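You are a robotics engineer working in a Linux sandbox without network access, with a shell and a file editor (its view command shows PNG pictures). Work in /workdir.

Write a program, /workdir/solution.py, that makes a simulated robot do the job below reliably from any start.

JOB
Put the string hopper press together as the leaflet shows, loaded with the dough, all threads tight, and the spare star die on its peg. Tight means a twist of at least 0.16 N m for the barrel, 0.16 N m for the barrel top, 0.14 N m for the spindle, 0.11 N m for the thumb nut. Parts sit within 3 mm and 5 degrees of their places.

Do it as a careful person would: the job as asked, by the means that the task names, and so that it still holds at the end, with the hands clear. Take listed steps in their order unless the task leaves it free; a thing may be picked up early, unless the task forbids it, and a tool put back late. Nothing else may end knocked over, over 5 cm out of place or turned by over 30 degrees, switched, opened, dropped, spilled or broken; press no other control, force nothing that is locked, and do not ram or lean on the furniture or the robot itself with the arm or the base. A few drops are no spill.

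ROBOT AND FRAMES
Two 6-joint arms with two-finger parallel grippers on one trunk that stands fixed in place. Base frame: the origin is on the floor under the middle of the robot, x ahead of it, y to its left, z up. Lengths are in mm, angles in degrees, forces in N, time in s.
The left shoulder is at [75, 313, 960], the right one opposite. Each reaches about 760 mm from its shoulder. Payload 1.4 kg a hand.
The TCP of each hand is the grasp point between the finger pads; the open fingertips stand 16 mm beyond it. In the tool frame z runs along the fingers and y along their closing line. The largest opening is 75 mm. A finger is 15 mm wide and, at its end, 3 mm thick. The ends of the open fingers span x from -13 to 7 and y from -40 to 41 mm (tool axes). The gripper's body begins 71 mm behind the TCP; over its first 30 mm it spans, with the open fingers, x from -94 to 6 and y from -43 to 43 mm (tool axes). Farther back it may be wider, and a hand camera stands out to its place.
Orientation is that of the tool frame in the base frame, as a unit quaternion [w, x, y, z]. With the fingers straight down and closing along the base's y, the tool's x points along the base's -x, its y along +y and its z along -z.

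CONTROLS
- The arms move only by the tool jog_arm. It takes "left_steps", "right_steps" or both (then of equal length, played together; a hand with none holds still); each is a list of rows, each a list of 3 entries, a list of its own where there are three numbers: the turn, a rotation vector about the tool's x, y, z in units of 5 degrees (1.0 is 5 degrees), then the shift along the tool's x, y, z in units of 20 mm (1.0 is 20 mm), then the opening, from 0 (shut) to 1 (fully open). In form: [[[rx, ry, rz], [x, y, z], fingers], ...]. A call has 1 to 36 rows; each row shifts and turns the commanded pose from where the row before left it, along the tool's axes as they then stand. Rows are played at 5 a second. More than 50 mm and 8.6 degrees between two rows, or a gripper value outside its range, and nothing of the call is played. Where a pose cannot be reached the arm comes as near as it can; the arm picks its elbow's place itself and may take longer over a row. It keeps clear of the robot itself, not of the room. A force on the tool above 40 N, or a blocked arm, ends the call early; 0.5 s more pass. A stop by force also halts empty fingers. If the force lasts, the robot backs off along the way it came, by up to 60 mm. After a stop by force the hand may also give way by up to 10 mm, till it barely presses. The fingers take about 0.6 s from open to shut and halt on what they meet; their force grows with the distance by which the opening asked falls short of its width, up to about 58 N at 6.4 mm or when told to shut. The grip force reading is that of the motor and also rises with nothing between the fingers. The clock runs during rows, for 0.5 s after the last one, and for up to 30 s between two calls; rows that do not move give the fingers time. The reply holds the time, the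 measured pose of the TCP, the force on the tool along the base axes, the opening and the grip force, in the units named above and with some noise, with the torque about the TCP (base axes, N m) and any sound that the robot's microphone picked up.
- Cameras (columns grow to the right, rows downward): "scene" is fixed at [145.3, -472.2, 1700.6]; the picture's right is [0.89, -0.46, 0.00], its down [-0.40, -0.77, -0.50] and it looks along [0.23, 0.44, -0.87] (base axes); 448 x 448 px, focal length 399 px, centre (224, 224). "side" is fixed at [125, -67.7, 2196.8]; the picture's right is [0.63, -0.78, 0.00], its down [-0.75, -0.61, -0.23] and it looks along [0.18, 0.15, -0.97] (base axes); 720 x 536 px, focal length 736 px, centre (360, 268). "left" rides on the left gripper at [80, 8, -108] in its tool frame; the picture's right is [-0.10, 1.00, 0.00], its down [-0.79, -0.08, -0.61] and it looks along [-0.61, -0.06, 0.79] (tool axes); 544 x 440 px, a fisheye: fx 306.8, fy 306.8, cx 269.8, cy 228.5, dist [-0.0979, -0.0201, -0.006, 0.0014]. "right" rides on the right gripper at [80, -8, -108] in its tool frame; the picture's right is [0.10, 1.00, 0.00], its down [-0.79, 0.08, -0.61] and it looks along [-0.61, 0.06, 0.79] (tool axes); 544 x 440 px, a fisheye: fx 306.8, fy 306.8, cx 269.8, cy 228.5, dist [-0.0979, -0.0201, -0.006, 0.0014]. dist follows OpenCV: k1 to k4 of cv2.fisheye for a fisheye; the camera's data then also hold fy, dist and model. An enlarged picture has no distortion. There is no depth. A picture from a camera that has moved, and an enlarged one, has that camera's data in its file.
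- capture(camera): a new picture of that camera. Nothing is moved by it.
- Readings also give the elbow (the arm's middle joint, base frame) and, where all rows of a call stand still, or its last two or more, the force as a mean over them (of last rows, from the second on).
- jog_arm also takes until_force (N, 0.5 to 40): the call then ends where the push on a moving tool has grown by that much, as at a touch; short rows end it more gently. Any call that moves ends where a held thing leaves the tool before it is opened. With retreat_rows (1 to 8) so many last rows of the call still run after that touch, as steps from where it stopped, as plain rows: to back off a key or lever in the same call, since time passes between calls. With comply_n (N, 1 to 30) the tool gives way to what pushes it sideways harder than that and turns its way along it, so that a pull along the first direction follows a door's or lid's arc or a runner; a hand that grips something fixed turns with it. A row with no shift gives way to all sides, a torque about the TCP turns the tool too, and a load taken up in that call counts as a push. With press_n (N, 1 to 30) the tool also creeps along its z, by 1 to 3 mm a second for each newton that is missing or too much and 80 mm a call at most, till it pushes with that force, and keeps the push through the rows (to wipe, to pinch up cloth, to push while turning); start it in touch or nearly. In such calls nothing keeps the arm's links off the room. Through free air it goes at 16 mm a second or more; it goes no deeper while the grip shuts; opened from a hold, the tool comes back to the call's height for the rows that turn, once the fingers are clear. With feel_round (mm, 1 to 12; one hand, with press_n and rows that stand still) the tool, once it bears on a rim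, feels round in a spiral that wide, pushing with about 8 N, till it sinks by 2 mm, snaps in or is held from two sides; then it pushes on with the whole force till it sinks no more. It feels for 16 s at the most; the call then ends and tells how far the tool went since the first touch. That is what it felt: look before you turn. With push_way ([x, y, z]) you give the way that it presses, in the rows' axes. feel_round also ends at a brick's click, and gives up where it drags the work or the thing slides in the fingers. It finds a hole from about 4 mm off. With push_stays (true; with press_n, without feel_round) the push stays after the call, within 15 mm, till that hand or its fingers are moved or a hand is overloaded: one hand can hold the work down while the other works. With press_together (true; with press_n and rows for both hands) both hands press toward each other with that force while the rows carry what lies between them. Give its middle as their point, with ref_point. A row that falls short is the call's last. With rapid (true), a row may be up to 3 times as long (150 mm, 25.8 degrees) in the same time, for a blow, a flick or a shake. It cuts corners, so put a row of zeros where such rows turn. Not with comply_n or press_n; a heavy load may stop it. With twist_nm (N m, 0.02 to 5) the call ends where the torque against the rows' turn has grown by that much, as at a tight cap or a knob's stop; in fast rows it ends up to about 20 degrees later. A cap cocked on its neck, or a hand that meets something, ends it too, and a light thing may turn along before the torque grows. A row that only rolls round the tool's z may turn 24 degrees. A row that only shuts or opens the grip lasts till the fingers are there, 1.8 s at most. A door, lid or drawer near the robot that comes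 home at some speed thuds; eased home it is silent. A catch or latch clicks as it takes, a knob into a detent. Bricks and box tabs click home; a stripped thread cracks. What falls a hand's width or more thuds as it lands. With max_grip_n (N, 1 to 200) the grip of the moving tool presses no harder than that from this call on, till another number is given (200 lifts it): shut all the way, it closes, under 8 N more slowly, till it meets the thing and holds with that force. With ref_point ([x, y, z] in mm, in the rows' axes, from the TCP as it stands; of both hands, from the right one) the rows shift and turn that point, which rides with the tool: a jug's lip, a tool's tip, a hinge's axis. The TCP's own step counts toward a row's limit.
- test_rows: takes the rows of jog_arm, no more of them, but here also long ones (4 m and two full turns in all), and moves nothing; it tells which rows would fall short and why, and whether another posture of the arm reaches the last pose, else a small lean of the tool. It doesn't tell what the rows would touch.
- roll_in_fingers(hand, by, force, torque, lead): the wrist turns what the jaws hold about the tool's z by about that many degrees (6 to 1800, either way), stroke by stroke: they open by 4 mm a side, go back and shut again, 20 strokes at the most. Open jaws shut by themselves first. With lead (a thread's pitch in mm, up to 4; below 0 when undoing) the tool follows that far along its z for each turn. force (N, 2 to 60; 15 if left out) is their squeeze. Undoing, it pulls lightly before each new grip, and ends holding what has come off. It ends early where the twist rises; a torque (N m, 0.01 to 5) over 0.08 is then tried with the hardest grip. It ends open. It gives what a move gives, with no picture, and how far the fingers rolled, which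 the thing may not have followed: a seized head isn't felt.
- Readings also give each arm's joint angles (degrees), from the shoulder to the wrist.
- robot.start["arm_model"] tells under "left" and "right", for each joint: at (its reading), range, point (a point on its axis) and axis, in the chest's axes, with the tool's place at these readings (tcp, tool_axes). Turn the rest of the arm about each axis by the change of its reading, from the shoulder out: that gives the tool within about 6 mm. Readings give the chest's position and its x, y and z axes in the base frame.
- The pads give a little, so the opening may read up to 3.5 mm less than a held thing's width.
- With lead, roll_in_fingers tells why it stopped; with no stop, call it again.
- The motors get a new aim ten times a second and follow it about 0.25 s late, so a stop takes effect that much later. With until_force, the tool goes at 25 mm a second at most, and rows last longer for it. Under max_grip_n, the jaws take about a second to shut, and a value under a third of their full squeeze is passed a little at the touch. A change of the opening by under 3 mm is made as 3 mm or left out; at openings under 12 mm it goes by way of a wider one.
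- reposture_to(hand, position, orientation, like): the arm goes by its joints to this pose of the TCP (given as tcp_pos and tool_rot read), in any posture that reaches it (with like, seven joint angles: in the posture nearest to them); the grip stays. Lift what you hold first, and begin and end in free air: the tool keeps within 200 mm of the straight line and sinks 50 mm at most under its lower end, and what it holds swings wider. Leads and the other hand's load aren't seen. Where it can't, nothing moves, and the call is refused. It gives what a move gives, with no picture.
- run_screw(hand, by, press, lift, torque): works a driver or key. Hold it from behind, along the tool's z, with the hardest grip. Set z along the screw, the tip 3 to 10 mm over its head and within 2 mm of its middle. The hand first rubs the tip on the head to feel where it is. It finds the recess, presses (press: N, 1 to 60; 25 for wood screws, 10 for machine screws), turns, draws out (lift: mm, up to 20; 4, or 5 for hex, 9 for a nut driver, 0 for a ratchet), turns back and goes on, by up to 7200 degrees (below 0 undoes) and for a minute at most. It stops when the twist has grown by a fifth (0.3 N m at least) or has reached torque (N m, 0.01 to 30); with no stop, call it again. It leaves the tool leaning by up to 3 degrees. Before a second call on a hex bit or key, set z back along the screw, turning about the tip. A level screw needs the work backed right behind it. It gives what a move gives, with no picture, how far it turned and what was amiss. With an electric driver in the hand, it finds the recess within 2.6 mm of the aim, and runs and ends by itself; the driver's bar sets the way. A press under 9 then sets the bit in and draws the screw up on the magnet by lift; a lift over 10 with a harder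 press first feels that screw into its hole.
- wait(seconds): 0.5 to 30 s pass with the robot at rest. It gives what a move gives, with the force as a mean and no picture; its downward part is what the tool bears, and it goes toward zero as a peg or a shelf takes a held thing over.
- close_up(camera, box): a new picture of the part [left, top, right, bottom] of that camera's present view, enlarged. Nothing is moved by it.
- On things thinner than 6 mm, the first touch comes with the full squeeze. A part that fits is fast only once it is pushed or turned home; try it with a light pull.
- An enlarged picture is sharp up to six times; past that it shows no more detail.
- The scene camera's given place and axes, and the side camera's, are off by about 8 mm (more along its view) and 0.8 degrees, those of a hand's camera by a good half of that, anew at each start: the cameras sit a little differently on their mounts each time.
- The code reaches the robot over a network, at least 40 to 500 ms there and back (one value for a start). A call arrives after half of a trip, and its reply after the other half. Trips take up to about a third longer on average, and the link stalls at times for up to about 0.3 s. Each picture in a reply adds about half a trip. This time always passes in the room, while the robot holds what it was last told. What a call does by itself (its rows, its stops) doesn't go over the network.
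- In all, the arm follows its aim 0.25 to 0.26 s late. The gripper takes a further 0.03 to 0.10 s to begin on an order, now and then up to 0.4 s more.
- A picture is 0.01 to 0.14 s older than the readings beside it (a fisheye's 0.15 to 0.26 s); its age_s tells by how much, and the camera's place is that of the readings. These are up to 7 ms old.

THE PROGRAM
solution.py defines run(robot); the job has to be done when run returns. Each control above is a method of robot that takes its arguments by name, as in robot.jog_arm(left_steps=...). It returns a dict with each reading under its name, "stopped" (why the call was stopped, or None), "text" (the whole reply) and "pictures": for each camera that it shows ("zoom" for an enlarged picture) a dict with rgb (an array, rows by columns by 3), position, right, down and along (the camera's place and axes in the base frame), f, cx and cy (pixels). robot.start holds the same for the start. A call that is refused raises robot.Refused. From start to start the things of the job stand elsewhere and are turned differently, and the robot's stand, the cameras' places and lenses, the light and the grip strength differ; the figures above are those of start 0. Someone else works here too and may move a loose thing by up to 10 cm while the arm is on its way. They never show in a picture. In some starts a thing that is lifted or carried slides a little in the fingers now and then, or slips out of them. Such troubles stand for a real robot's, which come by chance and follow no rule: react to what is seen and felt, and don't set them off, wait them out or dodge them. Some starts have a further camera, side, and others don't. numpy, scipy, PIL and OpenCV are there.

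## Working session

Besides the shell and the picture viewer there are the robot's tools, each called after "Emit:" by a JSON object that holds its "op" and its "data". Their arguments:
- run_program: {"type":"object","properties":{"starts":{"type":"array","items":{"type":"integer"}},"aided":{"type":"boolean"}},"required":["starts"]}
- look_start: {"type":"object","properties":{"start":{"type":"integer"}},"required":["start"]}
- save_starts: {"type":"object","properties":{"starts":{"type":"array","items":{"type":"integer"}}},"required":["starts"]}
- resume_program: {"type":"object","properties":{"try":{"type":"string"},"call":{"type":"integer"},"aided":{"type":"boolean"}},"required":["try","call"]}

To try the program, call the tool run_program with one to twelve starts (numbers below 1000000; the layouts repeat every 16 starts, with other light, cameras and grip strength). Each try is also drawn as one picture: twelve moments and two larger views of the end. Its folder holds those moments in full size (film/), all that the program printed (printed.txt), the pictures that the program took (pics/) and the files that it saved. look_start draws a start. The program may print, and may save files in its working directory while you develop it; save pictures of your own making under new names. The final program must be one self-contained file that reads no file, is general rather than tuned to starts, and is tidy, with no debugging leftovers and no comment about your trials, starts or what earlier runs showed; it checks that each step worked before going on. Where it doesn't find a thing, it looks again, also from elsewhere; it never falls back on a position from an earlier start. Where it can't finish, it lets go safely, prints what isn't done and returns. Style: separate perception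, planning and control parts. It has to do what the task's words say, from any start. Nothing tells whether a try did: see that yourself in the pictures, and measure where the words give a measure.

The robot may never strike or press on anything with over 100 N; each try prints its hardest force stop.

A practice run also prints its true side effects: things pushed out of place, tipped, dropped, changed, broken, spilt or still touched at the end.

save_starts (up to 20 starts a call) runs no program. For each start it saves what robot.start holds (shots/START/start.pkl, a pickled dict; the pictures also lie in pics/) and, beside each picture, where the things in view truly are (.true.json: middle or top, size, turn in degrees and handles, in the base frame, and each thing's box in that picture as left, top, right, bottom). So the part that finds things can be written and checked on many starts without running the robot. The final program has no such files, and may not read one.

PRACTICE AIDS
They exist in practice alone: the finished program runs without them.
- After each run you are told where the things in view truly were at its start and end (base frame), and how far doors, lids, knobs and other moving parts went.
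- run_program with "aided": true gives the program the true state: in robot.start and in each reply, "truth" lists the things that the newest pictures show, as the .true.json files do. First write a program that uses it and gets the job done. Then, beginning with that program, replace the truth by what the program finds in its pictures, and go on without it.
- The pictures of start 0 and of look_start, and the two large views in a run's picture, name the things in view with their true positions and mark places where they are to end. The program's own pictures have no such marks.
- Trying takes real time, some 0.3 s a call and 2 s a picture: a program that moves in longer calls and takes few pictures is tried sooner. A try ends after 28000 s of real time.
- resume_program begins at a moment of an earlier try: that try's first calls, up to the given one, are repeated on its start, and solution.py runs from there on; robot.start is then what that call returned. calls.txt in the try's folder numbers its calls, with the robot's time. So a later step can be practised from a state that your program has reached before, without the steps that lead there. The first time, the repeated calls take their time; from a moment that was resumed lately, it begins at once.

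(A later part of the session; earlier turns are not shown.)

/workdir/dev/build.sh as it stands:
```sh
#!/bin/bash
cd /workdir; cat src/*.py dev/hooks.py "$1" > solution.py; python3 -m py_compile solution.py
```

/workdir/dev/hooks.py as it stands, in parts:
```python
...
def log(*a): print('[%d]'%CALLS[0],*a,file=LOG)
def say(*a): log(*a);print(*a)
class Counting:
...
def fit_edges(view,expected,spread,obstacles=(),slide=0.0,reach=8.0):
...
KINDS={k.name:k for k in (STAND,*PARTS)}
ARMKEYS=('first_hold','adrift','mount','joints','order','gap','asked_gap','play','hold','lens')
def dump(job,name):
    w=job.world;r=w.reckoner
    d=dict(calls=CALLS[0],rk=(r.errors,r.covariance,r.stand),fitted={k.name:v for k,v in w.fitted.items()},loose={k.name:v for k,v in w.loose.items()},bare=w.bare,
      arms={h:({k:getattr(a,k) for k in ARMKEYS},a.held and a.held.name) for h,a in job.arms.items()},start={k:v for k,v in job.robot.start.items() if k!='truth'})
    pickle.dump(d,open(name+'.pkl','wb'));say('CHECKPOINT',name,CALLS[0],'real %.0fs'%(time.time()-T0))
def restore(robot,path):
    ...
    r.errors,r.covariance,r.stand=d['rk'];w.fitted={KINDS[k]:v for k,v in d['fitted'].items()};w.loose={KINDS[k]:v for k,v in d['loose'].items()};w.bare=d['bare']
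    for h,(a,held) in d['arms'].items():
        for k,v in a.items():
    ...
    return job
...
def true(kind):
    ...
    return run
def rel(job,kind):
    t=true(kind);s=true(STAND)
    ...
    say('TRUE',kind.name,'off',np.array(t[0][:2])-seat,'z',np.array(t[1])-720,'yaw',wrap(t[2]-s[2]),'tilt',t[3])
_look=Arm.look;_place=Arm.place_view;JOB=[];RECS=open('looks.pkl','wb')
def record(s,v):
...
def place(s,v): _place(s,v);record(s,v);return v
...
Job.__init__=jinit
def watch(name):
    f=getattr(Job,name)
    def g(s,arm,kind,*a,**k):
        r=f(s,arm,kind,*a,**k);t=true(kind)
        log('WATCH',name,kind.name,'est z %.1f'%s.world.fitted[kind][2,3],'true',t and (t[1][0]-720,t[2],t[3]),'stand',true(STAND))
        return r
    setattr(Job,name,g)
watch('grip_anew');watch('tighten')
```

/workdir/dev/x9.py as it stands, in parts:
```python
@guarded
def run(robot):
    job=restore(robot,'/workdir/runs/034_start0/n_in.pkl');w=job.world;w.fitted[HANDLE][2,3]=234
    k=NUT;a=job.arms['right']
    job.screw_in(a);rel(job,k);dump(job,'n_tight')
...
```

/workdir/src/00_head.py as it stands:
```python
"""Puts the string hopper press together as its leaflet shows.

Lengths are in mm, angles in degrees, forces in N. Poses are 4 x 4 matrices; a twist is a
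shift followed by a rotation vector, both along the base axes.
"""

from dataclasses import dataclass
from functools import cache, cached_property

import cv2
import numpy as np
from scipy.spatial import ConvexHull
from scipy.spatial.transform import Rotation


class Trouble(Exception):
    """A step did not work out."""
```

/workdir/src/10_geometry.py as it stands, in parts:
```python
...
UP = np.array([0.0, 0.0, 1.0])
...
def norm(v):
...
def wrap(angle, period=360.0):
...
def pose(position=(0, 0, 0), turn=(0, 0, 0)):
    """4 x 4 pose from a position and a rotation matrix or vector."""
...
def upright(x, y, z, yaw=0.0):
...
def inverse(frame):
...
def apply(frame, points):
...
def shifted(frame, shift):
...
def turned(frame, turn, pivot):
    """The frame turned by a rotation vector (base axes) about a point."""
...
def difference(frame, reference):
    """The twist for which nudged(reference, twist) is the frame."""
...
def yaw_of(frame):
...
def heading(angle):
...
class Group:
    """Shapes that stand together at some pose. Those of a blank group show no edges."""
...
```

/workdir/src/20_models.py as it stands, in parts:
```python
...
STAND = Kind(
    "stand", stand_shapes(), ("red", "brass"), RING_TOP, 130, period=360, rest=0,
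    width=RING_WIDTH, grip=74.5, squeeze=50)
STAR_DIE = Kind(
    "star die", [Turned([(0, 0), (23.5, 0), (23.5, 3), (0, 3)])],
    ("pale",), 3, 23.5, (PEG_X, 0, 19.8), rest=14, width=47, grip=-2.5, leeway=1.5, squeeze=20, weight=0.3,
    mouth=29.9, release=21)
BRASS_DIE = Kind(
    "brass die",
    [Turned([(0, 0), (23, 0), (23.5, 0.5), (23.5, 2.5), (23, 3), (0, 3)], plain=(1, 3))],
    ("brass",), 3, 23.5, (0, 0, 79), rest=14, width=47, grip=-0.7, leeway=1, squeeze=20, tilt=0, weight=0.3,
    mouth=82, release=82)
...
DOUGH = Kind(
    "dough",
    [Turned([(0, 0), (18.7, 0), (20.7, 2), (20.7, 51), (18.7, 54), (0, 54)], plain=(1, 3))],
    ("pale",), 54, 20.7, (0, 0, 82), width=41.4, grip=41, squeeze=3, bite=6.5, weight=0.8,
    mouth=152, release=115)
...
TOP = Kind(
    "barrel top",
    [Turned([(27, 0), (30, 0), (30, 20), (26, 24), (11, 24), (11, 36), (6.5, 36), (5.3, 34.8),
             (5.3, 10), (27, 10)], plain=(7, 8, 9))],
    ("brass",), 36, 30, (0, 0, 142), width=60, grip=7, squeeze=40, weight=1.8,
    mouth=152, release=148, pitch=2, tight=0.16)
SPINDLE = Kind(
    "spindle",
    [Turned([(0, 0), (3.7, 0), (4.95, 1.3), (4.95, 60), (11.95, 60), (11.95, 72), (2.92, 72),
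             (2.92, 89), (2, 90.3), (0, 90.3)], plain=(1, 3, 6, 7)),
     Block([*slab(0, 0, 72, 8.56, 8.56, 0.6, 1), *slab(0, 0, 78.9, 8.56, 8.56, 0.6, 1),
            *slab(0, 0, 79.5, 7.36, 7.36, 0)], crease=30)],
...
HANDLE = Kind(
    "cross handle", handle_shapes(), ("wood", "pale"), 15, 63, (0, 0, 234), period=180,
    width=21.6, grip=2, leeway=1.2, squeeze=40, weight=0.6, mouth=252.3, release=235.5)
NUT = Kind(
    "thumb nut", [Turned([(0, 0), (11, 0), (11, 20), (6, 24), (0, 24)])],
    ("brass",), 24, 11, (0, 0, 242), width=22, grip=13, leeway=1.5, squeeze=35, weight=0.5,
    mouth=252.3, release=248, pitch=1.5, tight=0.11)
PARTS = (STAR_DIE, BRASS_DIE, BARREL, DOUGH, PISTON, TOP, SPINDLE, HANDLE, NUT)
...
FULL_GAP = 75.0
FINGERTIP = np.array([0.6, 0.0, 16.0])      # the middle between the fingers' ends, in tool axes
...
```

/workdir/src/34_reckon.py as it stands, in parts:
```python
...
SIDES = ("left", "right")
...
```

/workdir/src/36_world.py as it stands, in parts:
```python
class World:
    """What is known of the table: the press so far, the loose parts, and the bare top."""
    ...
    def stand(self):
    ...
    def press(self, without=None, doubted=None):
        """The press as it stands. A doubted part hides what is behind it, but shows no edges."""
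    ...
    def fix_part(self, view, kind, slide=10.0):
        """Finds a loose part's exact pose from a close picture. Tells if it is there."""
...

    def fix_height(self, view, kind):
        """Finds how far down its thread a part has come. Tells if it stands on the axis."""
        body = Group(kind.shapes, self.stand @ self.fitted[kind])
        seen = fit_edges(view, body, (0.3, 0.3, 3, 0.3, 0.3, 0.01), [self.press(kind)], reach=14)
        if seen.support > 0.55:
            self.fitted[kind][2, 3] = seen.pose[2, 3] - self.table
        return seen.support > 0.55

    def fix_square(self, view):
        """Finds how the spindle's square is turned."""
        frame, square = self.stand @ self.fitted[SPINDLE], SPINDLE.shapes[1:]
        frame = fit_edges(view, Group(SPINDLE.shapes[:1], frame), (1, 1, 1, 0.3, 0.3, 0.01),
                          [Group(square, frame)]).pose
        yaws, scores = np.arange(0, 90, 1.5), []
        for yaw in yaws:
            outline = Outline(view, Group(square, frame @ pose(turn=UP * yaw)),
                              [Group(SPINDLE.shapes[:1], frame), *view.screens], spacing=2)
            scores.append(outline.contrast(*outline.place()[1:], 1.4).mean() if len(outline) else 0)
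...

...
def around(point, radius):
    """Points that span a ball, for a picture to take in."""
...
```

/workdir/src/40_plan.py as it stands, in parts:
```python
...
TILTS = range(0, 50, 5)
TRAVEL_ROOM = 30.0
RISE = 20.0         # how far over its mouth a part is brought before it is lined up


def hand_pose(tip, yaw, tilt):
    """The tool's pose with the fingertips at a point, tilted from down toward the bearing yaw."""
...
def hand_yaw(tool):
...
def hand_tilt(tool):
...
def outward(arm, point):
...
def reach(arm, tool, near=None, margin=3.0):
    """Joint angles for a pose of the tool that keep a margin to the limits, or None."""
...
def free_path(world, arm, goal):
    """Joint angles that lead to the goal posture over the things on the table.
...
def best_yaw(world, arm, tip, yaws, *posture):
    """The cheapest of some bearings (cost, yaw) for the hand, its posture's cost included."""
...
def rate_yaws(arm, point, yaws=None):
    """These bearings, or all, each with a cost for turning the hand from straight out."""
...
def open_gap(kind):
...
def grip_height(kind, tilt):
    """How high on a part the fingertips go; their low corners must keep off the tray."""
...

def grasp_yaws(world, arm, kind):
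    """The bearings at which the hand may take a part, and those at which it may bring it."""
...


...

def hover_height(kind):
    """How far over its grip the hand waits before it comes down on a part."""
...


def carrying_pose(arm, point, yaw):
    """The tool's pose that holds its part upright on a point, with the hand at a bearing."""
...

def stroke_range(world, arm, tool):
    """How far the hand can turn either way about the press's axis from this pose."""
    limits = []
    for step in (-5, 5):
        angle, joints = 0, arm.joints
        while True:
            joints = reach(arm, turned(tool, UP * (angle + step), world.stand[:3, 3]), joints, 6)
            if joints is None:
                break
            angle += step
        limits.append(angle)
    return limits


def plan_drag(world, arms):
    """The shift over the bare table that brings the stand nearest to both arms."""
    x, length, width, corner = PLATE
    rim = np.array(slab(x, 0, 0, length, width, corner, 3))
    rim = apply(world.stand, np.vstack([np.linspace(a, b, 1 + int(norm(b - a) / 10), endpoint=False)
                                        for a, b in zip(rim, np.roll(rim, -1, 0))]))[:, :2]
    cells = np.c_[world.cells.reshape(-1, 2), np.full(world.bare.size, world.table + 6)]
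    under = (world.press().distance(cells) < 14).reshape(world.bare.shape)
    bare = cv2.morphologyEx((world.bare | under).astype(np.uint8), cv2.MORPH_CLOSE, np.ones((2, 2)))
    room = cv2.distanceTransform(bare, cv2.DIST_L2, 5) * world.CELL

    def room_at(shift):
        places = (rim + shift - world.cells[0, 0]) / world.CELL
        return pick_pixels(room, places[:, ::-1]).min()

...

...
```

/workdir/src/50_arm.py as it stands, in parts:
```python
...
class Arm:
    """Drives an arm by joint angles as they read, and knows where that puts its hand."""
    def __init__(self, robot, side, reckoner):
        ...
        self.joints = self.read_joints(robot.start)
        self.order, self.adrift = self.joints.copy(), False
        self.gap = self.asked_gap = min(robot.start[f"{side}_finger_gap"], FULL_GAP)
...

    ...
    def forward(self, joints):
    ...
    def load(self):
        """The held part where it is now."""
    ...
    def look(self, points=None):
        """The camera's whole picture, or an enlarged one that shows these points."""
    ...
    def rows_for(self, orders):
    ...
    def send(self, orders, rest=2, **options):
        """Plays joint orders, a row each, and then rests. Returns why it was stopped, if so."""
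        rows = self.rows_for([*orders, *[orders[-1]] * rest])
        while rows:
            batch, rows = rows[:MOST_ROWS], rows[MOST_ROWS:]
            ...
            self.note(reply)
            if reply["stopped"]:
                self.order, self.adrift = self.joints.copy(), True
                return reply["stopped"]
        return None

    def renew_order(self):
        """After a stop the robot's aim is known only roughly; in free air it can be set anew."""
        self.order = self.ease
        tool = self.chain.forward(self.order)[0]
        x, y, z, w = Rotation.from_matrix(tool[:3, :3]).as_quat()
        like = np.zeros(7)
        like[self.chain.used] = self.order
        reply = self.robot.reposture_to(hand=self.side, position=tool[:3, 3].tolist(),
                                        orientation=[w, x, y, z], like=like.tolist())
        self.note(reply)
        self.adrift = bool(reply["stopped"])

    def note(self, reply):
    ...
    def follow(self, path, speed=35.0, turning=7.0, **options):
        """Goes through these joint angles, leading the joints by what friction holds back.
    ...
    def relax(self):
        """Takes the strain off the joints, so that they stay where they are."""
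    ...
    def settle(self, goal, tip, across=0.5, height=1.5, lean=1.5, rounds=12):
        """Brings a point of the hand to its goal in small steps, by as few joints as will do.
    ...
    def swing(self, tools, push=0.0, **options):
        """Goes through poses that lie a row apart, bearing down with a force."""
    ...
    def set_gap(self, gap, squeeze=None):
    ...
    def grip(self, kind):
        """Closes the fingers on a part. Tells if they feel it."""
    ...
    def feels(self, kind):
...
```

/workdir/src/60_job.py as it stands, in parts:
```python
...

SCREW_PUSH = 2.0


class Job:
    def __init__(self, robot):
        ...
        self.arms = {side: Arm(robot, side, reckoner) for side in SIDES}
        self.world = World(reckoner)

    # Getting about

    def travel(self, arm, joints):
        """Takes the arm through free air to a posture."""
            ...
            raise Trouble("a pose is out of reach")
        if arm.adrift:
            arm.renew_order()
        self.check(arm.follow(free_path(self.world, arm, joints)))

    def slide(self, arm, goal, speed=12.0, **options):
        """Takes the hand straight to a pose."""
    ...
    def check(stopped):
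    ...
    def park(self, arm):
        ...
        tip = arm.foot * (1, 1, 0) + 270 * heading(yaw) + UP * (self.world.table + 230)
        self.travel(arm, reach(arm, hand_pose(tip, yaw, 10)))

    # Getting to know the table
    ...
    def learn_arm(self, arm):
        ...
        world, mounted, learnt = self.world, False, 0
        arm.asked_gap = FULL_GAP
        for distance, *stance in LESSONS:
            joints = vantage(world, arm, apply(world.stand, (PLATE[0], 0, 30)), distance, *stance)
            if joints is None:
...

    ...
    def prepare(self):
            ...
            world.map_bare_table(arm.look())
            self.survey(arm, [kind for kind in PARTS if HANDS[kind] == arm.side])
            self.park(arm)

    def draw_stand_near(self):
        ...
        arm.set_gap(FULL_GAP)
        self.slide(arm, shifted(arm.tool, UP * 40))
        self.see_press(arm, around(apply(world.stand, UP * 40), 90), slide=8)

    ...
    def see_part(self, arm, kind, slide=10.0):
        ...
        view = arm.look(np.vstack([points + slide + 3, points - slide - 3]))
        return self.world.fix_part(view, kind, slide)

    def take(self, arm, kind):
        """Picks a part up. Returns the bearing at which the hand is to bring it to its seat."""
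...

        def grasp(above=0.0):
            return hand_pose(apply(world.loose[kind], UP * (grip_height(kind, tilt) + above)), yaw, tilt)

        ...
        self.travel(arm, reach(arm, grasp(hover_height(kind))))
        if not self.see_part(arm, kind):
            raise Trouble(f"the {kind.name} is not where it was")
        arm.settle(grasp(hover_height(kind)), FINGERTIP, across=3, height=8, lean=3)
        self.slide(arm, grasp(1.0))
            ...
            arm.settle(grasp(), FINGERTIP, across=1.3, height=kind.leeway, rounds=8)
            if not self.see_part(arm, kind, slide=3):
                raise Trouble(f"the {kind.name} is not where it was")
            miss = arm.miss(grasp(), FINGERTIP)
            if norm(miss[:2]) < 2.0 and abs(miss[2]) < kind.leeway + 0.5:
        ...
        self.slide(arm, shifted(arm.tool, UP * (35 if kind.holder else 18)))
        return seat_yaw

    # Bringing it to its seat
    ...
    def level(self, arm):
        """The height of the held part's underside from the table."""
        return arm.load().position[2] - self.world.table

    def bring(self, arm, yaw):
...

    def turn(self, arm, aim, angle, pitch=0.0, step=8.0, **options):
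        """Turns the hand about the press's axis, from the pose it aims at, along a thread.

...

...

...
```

```bash
cd /workdir/dev; cat > t2.py <<'E'
from core import *
d=pickle.load(open('/workdir/runs/035_start0/n_tight.pkl','rb'))
class R: start=d['start']
job=Job(R);a=job.arms['right'];w=job.world;r=w.reckoner;r.errors,r.covariance,r.stand=d['rk']
for k,v in d['arms']['right'][0].items(): setattr(a,k,v)
print(a.joints,hand_tilt(a.tool),hand_yaw(a.tool),outward(a,w.stand[:3,3]),r.errors[36:42])
tip=np.array([366.9,52.2,982.2]);t=hand_tilt(a.tool);o=outward(a,tip)
for dy in range(-55,56,10):
    q=reach(a,hand_pose(tip,o+dy,t),margin=0.5);print(dy,q, None if q is None else norm(a.chain.forward(q)[2][3]-a.chain.points[1]))
print(d['start']['arm_model']['right'])
E
python3 t2.py
```

```text
[48.02 36.63 53.15 69.38 87.29 -2.84] 19.595725625270383 51.09305248799791 49.173585318014645 [0.51 0.12 0.44 0.97 1.04 0.77]
-55 [ 49.98  46.53  33.65  87.45 104.79  54.33] 522.9673943288329
-45 [ 49.7   43.27  39.68  81.94 102.53  43.97] 517.4522321713058
-35 [49.36 40.97 43.87 77.78 99.81 33.76] 512.7478554572456
-25 [48.98 39.39 46.74 74.77 96.74 23.71] 509.1026381293212
-15 [48.56 38.39 48.55 72.81 93.41 13.78] 506.59771555763325
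-5 [48.12 37.92 49.39 71.88 89.92  3.93] 505.3180835032852
5 [47.68 37.97 49.31 71.96 86.38 -5.9 ] 505.30314431601744
15 [ 47.24  38.54  48.3   73.05  82.91 -15.77] 506.55478747519044
25 [ 46.83  39.65  46.31  75.17  79.61 -25.73] 509.0367689745116
35 [ 46.46  41.36  43.24  78.36  76.58 -35.83] 512.6606975542338
45 [ 46.14  43.82  38.75  82.75  73.93 -46.1 ] 517.3625476968333
55 None None
{'at': [-31.1, 24.73, 0.0, 81.42, 73.06, 90.69, -30.96], 'range': [[-148.0, 173.0], [-88.0, 118.0], [0.0, 0.0], [2.0, 175.0], [-88.0, 88.0], [2.0, 178.0], [-118.0, 118.0]], 'point': [[60.0, -300.0, -40.9], [77.1, -310.3, 0.0], [77.1, -310.3, 0.0], [171.7, -367.4, 239.8], [387.5, -497.5, 229.3], [422.2, -518.5, 155.9], [388.6, -498.7, 120.0]], 'axis': [[0.0, 0.0, 1.0], [0.5165, 0.8563, 0.0], [0.0, 0.0, 0.0], [0.5165, 0.8563, 0.0], [0.5165, 0.8563, 0.0], [-0.8562, 0.5165, -0.0139], [0.0057, -0.0174, -0.9998]], 'slides': [False, False, False, False, False, False, False], 'tcp': [345.3, -500.9, -11.2], 'tool_axes': [[-1.0, 0.0025, -0.0058], [0.0026, 0.9998, -0.0174], [0.0057, -0.0174, -0.9998]]}
```

```bash
cd /workdir; mkdir -p dev/old; cp -r src dev/old/src_0430; python3 - <<'E'
import re
def sub(path,a,b,n=1):
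    s=open(path).read();assert s.count(a)>=1,(path,a);open(path,'w').write(s.replace(a,b) if n==0 else s.replace(a,b,n))
sub('src/20_models.py',"grip=13, leeway=1.5, squeeze=35, weight=0.5,\n    mouth=252.3, release=248, pitch=1.5","grip=14, leeway=1.5, squeeze=45, weight=0.5,\n    mouth=252.3, release=248, pitch=1")
# planning
sub('src/40_plan.py',"RISE = 20.0 ","RISE = 15.0 ")
s=open('src/40_plan.py').read()
a=s.index('def grasp_yaws');b=s.index('def hover_height')
s=s[:a]+'''def pick_yaws(world, arm, kind):
    """The bearings at which the hand may take a part."""
    frame = world.loose[kind]
    yaws = yaw_of(frame) + np.array([0, 180]) if kind is HANDLE else None
    return rate_yaws(arm, frame[:3, 3], yaws)


def plan_seating(world, arm, kind, tilt, shunned=()):
    """The cost and the bearing of the hand for bringing a part to its seat."""
    tip = apply(world.stand, (*kind.seat[:2], kind.release + grip_height(kind, tilt)))
    if kind is HANDLE:
        yaws = rate_yaws(arm, tip, yaw_of(world.stand @ world.fitted[SPINDLE]) + np.arange(0, 360, 90))
    elif kind.pitch:
        # The hand comes wound back, with as long a first stroke before it as it can have.
        yaws = [(0.12 * (60 - back), outward(arm, tip) + back) for back in range(60, 10, -10)]
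    else:
        yaws = rate_yaws(arm, tip)
    yaws = [(cost + 10 * sum(abs(wrap(yaw - other)) < 10 for other in shunned), yaw)
            for cost, yaw in yaws]
    return best_yaw(world, arm, tip, yaws, tilt, kind.width + 8, RISE + kind.mouth - kind.release)


def plan_grasp(world, arms, kind):
    """The arm, its tilt and its bearing for taking a part so that it can bring it to its seat."""
    best = (np.inf,)
    for arm in sorted(arms, key=lambda arm: norm(arm.foot - world.loose[kind][:3, 3])):
        far = 0.05 * norm((arm.foot - world.loose[kind][:3, 3])[:2])
        for tilt in sorted(TILTS, key=lambda tilt: abs(tilt - kind.tilt)):
            cost = far + 0.4 * abs(tilt - kind.tilt)
            if cost < best[0]:
                cost += plan_seating(world, arm, kind, tilt)[0]
            if cost < best[0]:
                tip = apply(world.loose[kind], UP * grip_height(kind, tilt))
                more, yaw = best_yaw(world, arm, tip, pick_yaws(world, arm, kind), tilt,
                                     open_gap(kind), hover_height(kind), kind)
                best = min(best, (cost + more, arm, tilt, yaw), key=lambda item: item[0])
    if best[0] == np.inf:
        raise Trouble(f"the {kind.name} cannot be reached")
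    return best[1:]


'''+s[b:]
a=s.index('def stroke_range');b=s.index('def plan_drag')
s=s[:a]+'''def stroke_range(world, arm, tool):
    """How far the hand can turn either way about the press's axis from this pose."""
    limits = []
    for step in (-5, 5):
        angle, joints = 0, reach(arm, tool)
        while joints is not None and abs(angle) < LONGEST_STROKE:
            joints = reach(arm, turned(tool, UP * (angle + step), world.stand[:3, 3]), joints, 9)
            angle += step * (joints is not None)
        limits.append(angle)
    return limits


def plan_strokes(world, arm, tip, wanted):
    """The least tilt at which the hand can turn this far about a point, and its two end bearings.

    The less it is tilted, the truer the reading of the twist.
    """
    plans, straight = [], outward(arm, tip)
    for tilt in range(10, 50, 5):
        low, high = stroke_range(world, arm, hand_pose(tip, straight, tilt))
        plans.append((min(high - low, wanted) - 1.5 * tilt, tilt, straight + low, straight + high))
    _, tilt, low, high = max(plans)
    if high - low < 20:
        raise Trouble("the thread is out of reach")
    return tilt, low, high


'''+s[b:]
s=s.replace("TRAVEL_ROOM = 30.0\n","TRAVEL_ROOM = 30.0\nLONGEST_STROKE = 150.0\n")
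open('src/40_plan.py','w').write(s)
# arm
sub('src/50_arm.py','''        rows = self.rows_for([*orders, *[orders[-1]] * rest])
''','''        orders = np.clip([*orders, *[orders[-1]] * rest], self.chain.low + 3, self.chain.high - 3)
        rows = self.rows_for(orders)
''')
sub('src/50_arm.py','''            if reply["stopped"]:
                self.order, self.adrift = self.joints.copy(), True
                return reply["stopped"]
''','''            if reply["stopped"] or "out of reach" in reply["text"]:
                self.order, self.adrift = self.joints.copy(), True
                return reply["stopped"] or "out of reach"
''')
# world
s=open('src/36_world.py').read()
a=s.index('    def fix_height');b=s.index('    def fix_square')
s=s[:a]+'''    def fix_height(self, view, kind):
        """Checks how far down its thread a part has come. Tells if it stands on the axis."""
        body = Group(kind.shapes, self.stand @ self.fitted[kind])
        seen = fit_edges(view, body, (0.3, 0.3, 3, 0.3, 0.3, 0.01), [self.press(kind)], reach=14)
        level = seen.pose[2, 3] - self.table
        if seen.support > 0.55 and abs(level - self.fitted[kind][2, 3]) > 0.8:
            self.fitted[kind][2, 3] = level - 0.3
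        return seen.support > 0.55

    def off_seat(self, view, kind):
        """The twist by which a part is seen to lie off its seat; None if it is not there."""
        seat = self.stand @ pose(kind.seat, self.fitted[kind][:3, :3])
        spread = (1.5, 1.5, 3, 2, 2, 5 if kind is HANDLE else 0.01)
        seen = fit_edges(view, Group(kind.shapes, seat), spread, [self.press(kind)], reach=20)
        return difference(seen.pose, seat) if seen.support > 0.55 else None

'''+s[b:]
open('src/36_world.py','w').write(s)
E
grep -n "reposture" runs/034_start0/calls.txt | head -3; grep -B1 "reposture" runs/034_start0/calls.txt | head; grep -n "renew" runs/03[34]_start0/dev.log | cut -c1-220 | head -4
```

```text
331:331 650.5 s reposture_to
333:333 656.2 s reposture_to
439:439 904.8 s reposture_to
330 649.5 s close_up
331 650.5 s reposture_to
332 654.6 s jog_arm
333 656.2 s reposture_to
--
438 903.5 s jog_arm
439 904.8 s reposture_to
```

```bash
cd /workdir; python3 - <<'E'
def sub(path,a,b,n=1):
    s=open(path).read();assert s.count(a)>=1,(path,a);open(path,'w').write(s.replace(a,b) if n==0 else s.replace(a,b,n))
sub('src/50_arm.py','''                self.order, self.adrift = self.joints.copy(), True
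''','''                self.renew_order()
''')
sub('src/50_arm.py','self.order, self.adrift = self.joints.copy(), False','self.order = self.joints.copy()')
sub('src/50_arm.py','''"""After a stop the robot's aim is known only roughly; in free air it can be set anew."""
        self.order = self.ease
        tool = self.chain.forward(self.order)[0]
''','''"""After a stop the robot's aim is known only roughly; this sets it to where the arm is."""
        self.order, order = self.joints.copy(), self.ease
        tool = self.chain.forward(order)[0]
''')
sub('src/50_arm.py','''        like[self.chain.used] = self.order
        reply = self.robot.reposture_to(hand=self.side, position=tool[:3, 3].tolist(),
                                        orientation=[w, x, y, z], like=like.tolist())
        self.note(reply)
        self.adrift = bool(reply["stopped"])
''','''        like[self.chain.used] = order
        with suppress(self.robot.Refused):
            reply = self.robot.reposture_to(hand=self.side, position=tool[:3, 3].tolist(),
                                            orientation=[w, x, y, z], like=like.tolist())
            self.order = order
            self.note(reply)
''')
sub('src/00_head.py','from dataclasses','from contextlib import suppress\nfrom dataclasses')
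s=open('src/60_job.py').read()
s=s.replace('''        if arm.adrift:
            arm.renew_order()
''','')
s=s.replace('''

SCREW_PUSH = 2.0
''','''# The tray on which each part is looked for first.
TRAYS = {kind: "left" if kind in (STAR_DIE, BRASS_DIE, DOUGH, TOP) else "right" for kind in PARTS}
ATTEMPTS = 6
SCREW_PUSH = 2.0
LAST_STRETCH = 45.0     # the end of a thread, which is turned in small steps
FIRM_TWIST = 1.8 * max(kind.tight for kind in PARTS)
''')
s=s.replace("HANDS[kind] == arm.side","TRAYS[kind] == arm.side")
s=s.replace('''        self.world = World(reckoner)
''','''        self.world = World(reckoner)
        self.middle = 0.0       # the y of the stand as it was found, between the two trays
        self.parked = set()
''')
s=s.replace('''        self.check(arm.follow(free_path(self.world, arm, joints)))
''','''        self.parked.discard(arm)
        self.check(arm.follow(free_path(self.world, arm, joints)))
''')
s=s.replace('''        self.travel(arm, reach(arm, hand_pose(tip, yaw, 10)))
''','''        if arm not in self.parked:
            self.travel(arm, reach(arm, hand_pose(tip, yaw, 10)))
            self.parked.add(arm)

    def make_room(self, arm):
        """Takes the other arm out of this one's way."""
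        for other in self.arms.values():
            if other is not arm:
                self.park(other)

    def back_out(self, arm, distance=30.0):
        """Draws the open hand back along its fingers."""
        self.slide(arm, shifted(arm.tool, -distance * arm.tool[:3, 2]))
''')
a=s.index('    def take(self');b=s.index('        def grasp(above')
s=s[:a]+'''    def locate(self, kind):
        """Searches the table for a part, on its own tray first."""
        for arm in sorted(self.arms.values(), key=lambda arm: arm.side != TRAYS[kind]):
            self.make_room(arm)
            if not self.survey(arm, [kind]):
                return
        raise Trouble(f"the {kind.name} is not to be seen")

    def take(self, kind):
        """Picks a part up, and returns the arm that holds it."""
        world = self.world
        arm, tilt, yaw = plan_grasp(world, self.arms.values(), kind)
        self.make_room(arm)

'''+s[b:]
s=s.replace('''        if not self.see_part(arm, kind):
            raise Trouble(f"the {kind.name} is not where it was")
''','''        self.see_part(arm, kind)
''')
s=s.replace('''            if not self.see_part(arm, kind, slide=3):
                raise Trouble(f"the {kind.name} is not where it was")
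''','''            self.see_part(arm, kind, slide=3)
''')
s=s.replace('''        return self.world.fix_part(view, kind, slide)
''','''        if not self.world.fix_part(view, kind, slide):
            del self.world.loose[kind]
            raise Trouble(f"the {kind.name} is not where it was")
''')
s=s.replace("        return seat_yaw\n","        return arm\n")
a=s.index('    def turn(self')
s=s[:a]+'''    def place(self, arm, shunned):
        """Puts the held part in, starts its thread if it has one, and lets go."""
        world, kind = self.world, arm.held
        tilt = hand_tilt(carrying_pose(arm, arm.load().position, hand_yaw(arm.tool)))
        yaw = plan_seating(world, arm, kind, tilt, shunned)[1]
        if yaw is None:
            raise Trouble(f"the {kind.name} cannot be brought to its place")
        shunned.append(yaw)
        self.bring(arm, yaw)
        self.put_in(arm, yaw)
        level = self.start_thread(arm) if kind.pitch else kind.seat[2]
        facing = yaw_of(inverse(world.stand) @ arm.load().pose)
        world.fitted[kind] = upright(*kind.seat[:2], level, facing)
        arm.held = None
        arm.set_gap(kind.width + 10)
        self.back_out(arm)

    def confirm(self, arm, kind):
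        """Looks whether a part that was let go lies in its seat."""
        view = self.see_press(arm, around(self.over_seat(kind, kind.release), 60), kind)
        miss = self.world.off_seat(view, kind)
        if miss is None or norm(miss[:2]) > 2 or abs(miss[2]) > 1.5 or norm(miss[3:5]) > 3:
            self.doubt(kind, miss)

    def doubt(self, kind, miss):
        del self.world.fitted[kind]
        raise Trouble(f"the {kind.name} is not in its seat")

    # Threads

    def turn(self, arm, aim, angle, pitch=0.0, push=0.0, **options):
        """Turns the hand about the press's axis, from the pose it aims at, along a thread.

        Returns the new aim and the angle that was turned, which is less after a stop.
        """
        def screwed(by):
            return shifted(turned(aim, UP * by, self.world.stand[:3, 3]), UP * by * pitch / 360)

        angles = np.linspace(0, angle, 2 + int(abs(angle) / 8))
        if arm.swing([screwed(by) for by in angles], push, **options):
            angle = angle / 2 + wrap(hand_yaw(arm.tool) - hand_yaw(aim) - angle / 2)
        return screwed(angle), angle

    def start_thread(self, arm):
        """Gives the held part its first stroke. Returns the height at which that leaves it."""
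        kind = arm.held
        aim = carrying_pose(arm, self.over_seat(kind, kind.release), hand_yaw(arm.tool))
        stroke = stroke_range(self.world, arm, aim)[0]
        angle = self.turn(arm, aim, stroke, kind.pitch, SCREW_PUSH, twist_nm=0.15)[1]
        if not arm.feels(kind) or angle > 0.5 * stroke:
            raise Trouble(f"the {kind.name} does not take its thread")
        arm.relax()
        return kind.release + angle * kind.pitch / 360

    def grip_point(self, kind):
        return apply(self.world.stand @ self.world.fitted[kind], UP * kind.grip)

    def see_thread(self, arm, kind):
        view = self.see_press(arm, around(self.grip_point(kind) - UP * 20, 60), kind)
        if not self.world.fix_height(view, kind):
            self.doubt(kind, None)

    def grip_anew(self, arm, kind, yaw, tilt, look):
        """Turns the open hand round a part on its thread to a bearing, and grips the part."""
        tip = self.grip_point(kind) + UP * 3 * (kind is NUT)
        now = hand_yaw(arm.tool), hand_tilt(arm.tool)
        change = np.array([wrap(yaw - now[0] - 90) + 90, tilt - now[1]])
        shares = np.linspace(0, 1, 2 + int(norm(change) / 8))
        self.check(arm.swing([hand_pose(tip, *(now + share * change)) for share in shares]))
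        if look:
            self.see_thread(arm, kind)
        arm.settle(hand_pose(self.grip_point(kind), yaw, tilt), FINGERTIP, across=2.5,
                   height=kind.leeway + 1, lean=3, rounds=4)
        if not arm.grip(kind):
            raise Trouble(f"the fingers did not close on the {kind.name}")

    def tighten(self, arm, kind, stroke, idle):
        """Turns on in small steps till the twist is firm, or as firm as grip and stand allow.

        idle is what the twist reads in free turning. Tells if the part is tight.
        """
        aim, twists = arm.tool, [0.0]
        while stroke < 0:
            aim, angle = self.turn(arm, aim, -4 if twists[-1] < 0.06 else -2, kind.pitch)
            stroke -= min(angle, -1)
            twists.append(arm.twist - idle)
            reached = np.convolve(twists, (0.5, 0.5), "valid")
            yielding = len(reached) > 8 and reached[-6:].max() < reached[:-6].max() + 0.02
            if reached[-1] > FIRM_TWIST or (yielding and reached.max() > 1.3 * kind.tight):
                self.turn(arm, aim, 1.5, kind.pitch)
                return True
        return False

    def screw_home(self, kind):
        """Turns a part down its thread stroke by stroke with the nearer arm, and tightens it."""
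        world, frame = self.world, self.world.fitted[kind]
        arm = min(self.arms.values(), key=lambda arm: norm(arm.foot - world.stand[:3, 3]))
        self.make_room(arm)
        running, tightening = (plan_strokes(world, arm, self.grip_point(kind), wanted)
                               for wanted in (180, 60))
        start = hand_pose(self.grip_point(kind), running[2] - 20, running[0])
        arm.asked_gap = open_gap(kind)
        self.travel(arm, reach(arm, shifted(start, -hover_height(kind) * start[:3, 2])))
        self.see_thread(arm, kind)
        self.slide(arm, hand_pose(self.grip_point(kind) + UP * 2, running[2] - 20, running[0]))
        idle, tight = [], False
        for count in range(60):
            left = (frame[2, 3] - kind.seat[2]) * 360 / kind.pitch - LAST_STRETCH
            tilt, low, high = running if left > 10 else tightening
            if left <= 10:
                high = min(high, (low + high) / 2 + 40)
            self.grip_anew(arm, kind, high, tilt, look=count % 4 == 3)
            if left > 10:
                stroke = max(low - high, -left)
                angle = self.turn(arm, arm.tool, stroke, kind.pitch, twist_nm=0.15)[1]
                frame[2, 3] += angle * kind.pitch / 360
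                idle += [arm.twist] * (angle == stroke)
            else:
                tight = self.tighten(arm, kind, low - high, np.median(idle or [0.08]))
            arm.set_gap(kind.width + 14)
            if tight:
                break
        else:
            raise Trouble(f"the {kind.name} does not get tight")
        frame[2, 3] = kind.seat[2]
        self.back_out(arm, 20)
        self.confirm(arm, kind)
        if kind is SPINDLE:
            self.read_square(arm)
        self.back_out(arm, 15)

    def read_square(self, arm):
        """Finds how the spindle's square stands, first roughly and then facing one of its sides."""
        world = self.world
        square = around(apply(world.stand @ world.fitted[SPINDLE], UP * 72), 25)
        world.fix_square(arm.look(square))
        facing = yaw_of(world.stand @ world.fitted[SPINDLE]) - outward(arm, world.stand[:3, 3])
        angle = wrap(outward(arm, world.stand[:3, 3]) + wrap(facing, 90) - hand_yaw(arm.tool))
        self.turn(arm, arm.tool, np.clip(angle, *stroke_range(world, arm, arm.tool)))
        world.fix_square(arm.look(square))

    # The job as a whole

    def step_back(self):
        """Brings the hands into free air after a mishap. A part that is still held stays so."""
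        for arm in self.arms.values():
            if arm in self.parked:
                continue
            arm.relax()
            if arm.held and not arm.feels(arm.held):
                arm.held = None
            with suppress(Trouble):
                if arm.held:
                    level = self.level(arm)
                    self.slide(arm, shifted(arm.tool, UP * np.clip(arm.held.mouth + 10 - level, 5, 50)))
                else:
                    arm.set_gap(max(arm.asked_gap, arm.gap + 10))
                    self.back_out(arm)

    def fit(self, kind):
        """Fits one part, going on from wherever a mishap leaves it."""
        world, shunned = self.world, []
        for attempt in range(1, ATTEMPTS + 1):
            try:
                if kind not in world.fitted:
                    arm = next((arm for arm in self.arms.values() if arm.held), None)
                    if not arm and kind not in world.loose:
                        self.locate(kind)
                    arm = arm or self.take(kind)
                    self.place(arm, shunned)
                    if not kind.pitch:
                        self.confirm(arm, kind)
                if kind.pitch:
                    self.screw_home(kind)
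                return
            except Trouble as trouble:
                if attempt == ATTEMPTS:
                    raise
                print(f"Trying the {kind.name} again: {trouble}.")
                self.step_back()

    def withdraw(self):
        self.step_back()
        for arm in self.arms.values():
            with suppress(Trouble):
                self.park(arm)


def run(robot):
    job, open_parts = Job(robot), list(PARTS)
    try:
        job.prepare()
        job.draw_stand_near()
        while open_parts:
            job.fit(open_parts[0])
            del open_parts[0]
        print("The press is together, and the star die is on its peg.")
    except (Trouble, robot.Refused) as trouble:
        print(f"Stopped: {trouble}. Not done:", ", ".join(kind.name for kind in open_parts))
    job.withdraw()
'''
s=s.replace('''        self.slide(arm, shifted(arm.tool, UP * 40))
        self.see_press''','''        self.back_out(arm, 40)
        self.see_press''')
s=s.replace('''        arm.asked_gap = FULL_GAP
        self.travel(arm, reach(arm, hand_pose(tip + UP * 30''','''        arm.asked_gap = FULL_GAP
        self.make_room(arm)
        self.travel(arm, reach(arm, hand_pose(tip + UP * 30''')
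open('src/60_job.py','w').write(s)

h=open('dev/hooks.py').read()
h=h.replace("'first_hold','adrift',","'first_hold',")
h=h.replace("d=dict(calls=CALLS[0],","d=dict(calls=CALLS[0],middle=job.middle,parked=[a.side for a in job.parked],")
h=h.replace(";say('CHECKPOINT',name,CALLS[0],'real %.0fs'%(time.time()-T0))",";log('CHECKPOINT',name,CALLS[0],'real %.0fs'%(time.time()-T0))")
h=h.replace("    for h,(a,held) in d['arms'].items():","    job.middle=d.get('middle',0);job.parked={job.arms[s] for s in d.get('parked',())}\n    for h,(a,held) in d['arms'].items():")
h=h[:h.index('def rel(')]+'''def rel(kind):
    t=true(kind);s=true(STAND)
    if not t or not s: return 'no truth'
    ring=np.array(s[0][:2])+25*heading(s[2])[:2];seat=ring+kind.seat[0]*heading(s[2])[:2]
    return 'off %s z %d yaw %d tilt %d stand %s %d'%((np.array(t[0][:2])-seat).round(),t[1][0]-720,wrap(t[2]-s[2]),t[3],ring.round(),s[2])
'''+h[h.index('_look=Arm.look'):h.index('def watch(')]+'''def watch(name):
    f=getattr(Job,name)
    def g(s,*a,**k):
        kind=next((x for x in a if isinstance(x,Kind)),None) or next((x.held for x in a if isinstance(x,Arm)),None)
        try: r=f(s,*a,**k)
        except Trouble as t:
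            log('TROUBLE',name,kind and kind.name,t,kind and true(kind));raise
        log('WATCH',name,kind and kind.name,'est z %.1f'%s.world.fitted[kind][2,3] if kind in s.world.fitted else '',kind and rel(kind),r if isinstance(r,(bool,float)) else '')
        if name in('fit','prepare','draw_stand_near','take','place'): dump(s,'cp%04d_%s_%s'%(CALLS[0],name,kind.name.split()[-1] if kind else ''))
        return r
    setattr(Job,name,g)
for _n in ('prepare','draw_stand_near','locate','take','bring','put_in','start_thread','place','confirm','see_thread','tighten','screw_home','fit','step_back'): watch(_n)
_run=run
'''
open('dev/hooks.py','w').write(h)
open('dev/full.py','w').write('''@guarded
def run(robot):
    _run(Counting(robot));say('calls',CALLS[0],'real %.0fs'%(time.time()-T0))
''')
E
dev/build.sh dev/full.py; cd dev; cat > t3.py <<'E'
from core import *
d=pickle.load(open('/workdir/runs/014_start11/prep.pkl','rb'))
KINDS={k.name:k for k in (STAND,*PARTS)}
class R: start=d['start']
job=Job(R);w=job.world;r=w.reckoner;r.errors,r.covariance,r.stand=d['rk'];w.bare=d['bare'];w.loose={KINDS[k]:v for k,v in d['loose'].items()}
for h in SIDES:
  for k,v in d['arms'][h][0].items(): setattr(job.arms[h],k,v)
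print(w.stand[:3,3]);sh=plan_drag(w,job.arms);print(sh);r.stand=shifted(r.stand,sh);print([norm((a.foot-w.stand[:3,3])[:2]) for a in job.arms.values()])
for k in PARTS:
    t=time.time()
    try:
        a,tilt,yaw=plan_grasp(w,job.arms.values(),k);c,y=plan_seating(w,a,k,tilt);print(k.name,a.side,tilt,round(yaw),'seat',round(c,1),round(y-outward(a,w.stand[:3,3])),'%.1fs'%(time.time()-t),end=' ')
    except Trouble as e: print(e)
    w.fitted[k]=pose(k.seat);del w.loose[k]
    if k.pitch:
        print([(h,np.round(plan_strokes(w,job.arms[h],job.grip_point(k)+UP*6,x))) for h in SIDES for x in (180,60)],end='')
    print()
E
python3 t3.py
```

```text
[418.36 124.06 717.76]
NoneTraceback (most recent call last):
  File "/workdir/dev/t3.py", line 8, in <module>
    print(w.stand[:3,3]);sh=plan_drag(w,job.arms);print(sh);r.stand=shifted(r.stand,sh);print([norm((a.foot-w.stand[:3,3])[:2]) for a in job.arms.values()])
                                                                    ~~~~~~~^^^^^^^^^^^^
  File "/workdir/dev/../src/10_geometry.py", line 54, in shifted
    return pose(frame[:3, 3] + shift, frame[:3, :3])
                ~~~~~~~~~~~~~^~~~~~~
TypeError: unsupported operand type(s) for +: 'float' and 'NoneType'
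```

```bash
cd /workdir/dev; sed -i 's/;r.stand=shifted(r.stand,sh)//' t3.py; python3 t3.py
```

```text
[418.36 124.06 717.76]
None
[399.13389707544565, 555.1418686139951]
star die left 10 24 seat 6.0 -87 0.2s 
brass die left 0 8 seat 1.9 0 0.0s 
barrel right 25 27 seat 2.4 40 0.7s [('left', array([  10., -131.,   84.])), ('left', array([  10., -131.,   84.])), ('right', array([ 35., -10., 110.])), ('right', array([25., 10., 90.]))]
dough left 10 21 seat 0.0 0 0.0s 
piston left 10 -45 seat 3.9 0 1.1s 
barrel top left 10 9 seat 0.0 60 0.0s [('left', array([  10., -131.,   84.])), ('left', array([  10., -131.,   84.])), ('right', array([ 45., -15., 115.])), ('right', array([30.,  5., 95.]))]
spindle right 35 17 seat 3.6 30 0.6s [('left', array([  10., -116.,   64.])), ('left', array([  10., -116.,   64.])), ('right', array([ 45.,  -5., 105.])), ('right', array([35., 15., 85.]))]
cross handle right 35 93 seat 2.6 -23 0.4s 
thumb nut right 35 22 seat 4.8 20 0.7s [('left', array([ 20., -91.,  44.])), ('left', array([ 10., -61.,  14.])), ('right', array([45.,  5., 95.])), ('right', array([40., 15., 90.]))]
```

Emit:
{"op": "run_program", "data": {"starts": [11,10], "aided": true}}

```text
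start 11: the program ran to its end; ended at 251 s after 145 calls; force stops 0; side effects: none; picture: runs/036_start11/film.png
truly, at the start (base frame, mm): press stand middle [514.0, 171.0, 761.0], turned 19.0 degrees; brass die middle [415.0, 355.0, 735.0], turned -90.0 degrees; star die middle [415.0, 460.0, 735.0], turned -90.0 degrees; dough roll middle [536.0, 488.0, 751.0], turned 91.0 degrees; piston middle [410.0, -51.0, 736.0], turned -89.0 degrees; cross handle middle [487.0, -99.0, 731.0], turned -89.0 degrees; barrel middle [565.0, -47.0, 765.0], turned -89.0 degrees; barrel top middle [530.0, 384.0, 742.0], turned -80.0 degrees; spindle middle [568.0, -152.0, 769.0], turned -89.0 degrees; thumb nut middle [413.0, -156.0, 736.0], turned -89.0 degrees; parts tray middle [480.0, 415.0, 727.0], turned -90.0 degrees; parts tray middle [487.0, -109.0, 733.0], turned -89.0 degrees
truly, at the end (base frame, mm): press stand middle [398.0, 108.0, 761.0], turned 25.0 degrees; brass die middle [421.0, 118.0, 800.0], turned -125.0 degrees; star die middle [339.0, 81.0, 741.0], turned 133.0 degrees; dough roll middle [536.0, 488.0, 751.0], turned 91.0 degrees; piston middle [410.0, -52.0, 736.0], turned -89.0 degrees; cross handle middle [487.0, -100.0, 731.0], turned -89.0 degrees; barrel middle [565.0, -48.0, 765.0], turned -89.0 degrees; barrel top middle [530.0, 384.0, 742.0], turned -80.0 degrees; spindle middle [568.0, -153.0, 769.0], turned -89.0 degrees; thumb nut middle [413.0, -157.0, 736.0], turned -89.0 degrees; parts tray middle [480.0, 415.0, 727.0], turned -90.0 degrees; parts tray middle [487.0, -110.0, 733.0], turned -89.0 degrees
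Trying the brass die again: the brass die is not in its seat.
Trying the brass die again: the brass die is not where it was.
Trying the brass die again: the brass die is not where it was.
Trying the brass die again: the brass die is not where it was.
Trying the brass die again: the brass die cannot be reached.
Stopped: the brass die cannot be reached. Not done: brass die, barrel, dough, piston, barrel top, spindle, cross handle, thumb nut
calls 145 real 226s

start 10: the program ran to its end; ended at 386 s after 263 calls; force stops 0; side effects: none; picture: runs/036_start10/film.png
truly, at the start (base frame, mm): press stand middle [582.0, -41.0, 761.0], turned -111.0 degrees; brass die middle [415.0, 155.0, 735.0], turned -90.0 degrees; star die middle [415.0, 260.0, 735.0], turned -90.0 degrees; dough roll middle [555.0, 287.0, 751.0], turned -38.0 degrees; piston middle [400.0, -246.0, 736.0], turned -88.0 degrees; cross handle middle [477.0, -293.0, 731.0], turned -88.0 degrees; barrel middle [555.0, -240.0, 765.0], turned -88.0 degrees; barrel top middle [590.0, 141.0, 742.0], turned 56.0 degrees; spindle middle [559.0, -345.0, 769.0], turned -88.0 degrees; thumb nut middle [404.0, -351.0, 736.0], turned -88.0 degrees; parts tray middle [477.0, -303.0, 733.0], turned -88.0 degrees; yellow t-shirt middle [532.0, 550.0, 742.0], its own corners (two of the hem, then the upper outer ends) [[481.0, 526.0, 723.0], [536.0, 556.0, 722.0], [565.0, 488.0, 721.0], [488.0, 665.0, 721.0]], the middle of its top edge [577.0, 585.0, 722.0], 22% lying open; parts tray middle [480.0, 215.0, 727.0], turned -90.0 degrees
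truly, at the end (base frame, mm): press stand middle [404.0, -35.0, 761.0], turned -128.0 degrees; brass die middle [389.0, -55.0, 800.0], turned -101.0 degrees; star die middle [443.0, 16.0, 741.0], turned -8.0 degrees; dough roll middle [555.0, 287.0, 751.0], turned -38.0 degrees; piston middle [400.0, -246.0, 736.0], turned -88.0 degrees; cross handle middle [477.0, -293.0, 731.0], turned -88.0 degrees; barrel middle [555.0, -240.0, 765.0], turned -88.0 degrees; barrel top middle [590.0, 141.0, 742.0], turned 56.0 degrees; spindle middle [559.0, -345.0, 769.0], turned -88.0 degrees; thumb nut middle [404.0, -351.0, 736.0], turned -88.0 degrees; parts tray middle [477.0, -303.0, 733.0], turned -88.0 degrees; yellow t-shirt middle [532.0, 550.0, 742.0], its own corners (two of the hem, then the upper outer ends) [[481.0, 526.0, 723.0], [536.0, 556.0, 722.0], [565.0, 488.0, 721.0], [488.0, 665.0, 721.0]], the middle of its top edge [577.0, 585.0, 722.0], 22% lying open; parts tray middle [480.0, 215.0, 727.0], turned -90.0 degrees
Trying the star die again: the stand is not to be seen.
Trying the star die again: the stand is not to be seen.
Trying the star die again: the stand is not to be seen.
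Trying the brass die again: the brass die does not go in.
Trying the brass die again: the brass die is not in its seat.
Trying the brass die again: the brass die is not where it was.
Trying the brass die again: the brass die is not where it was.
Trying the brass die again: the brass die is not where it was.
Stopped: the brass die is not where it was. Not done: brass die, barrel, dough, piston, barrel top, spindle, cross handle, thumb nut
calls 263 real 453s
```

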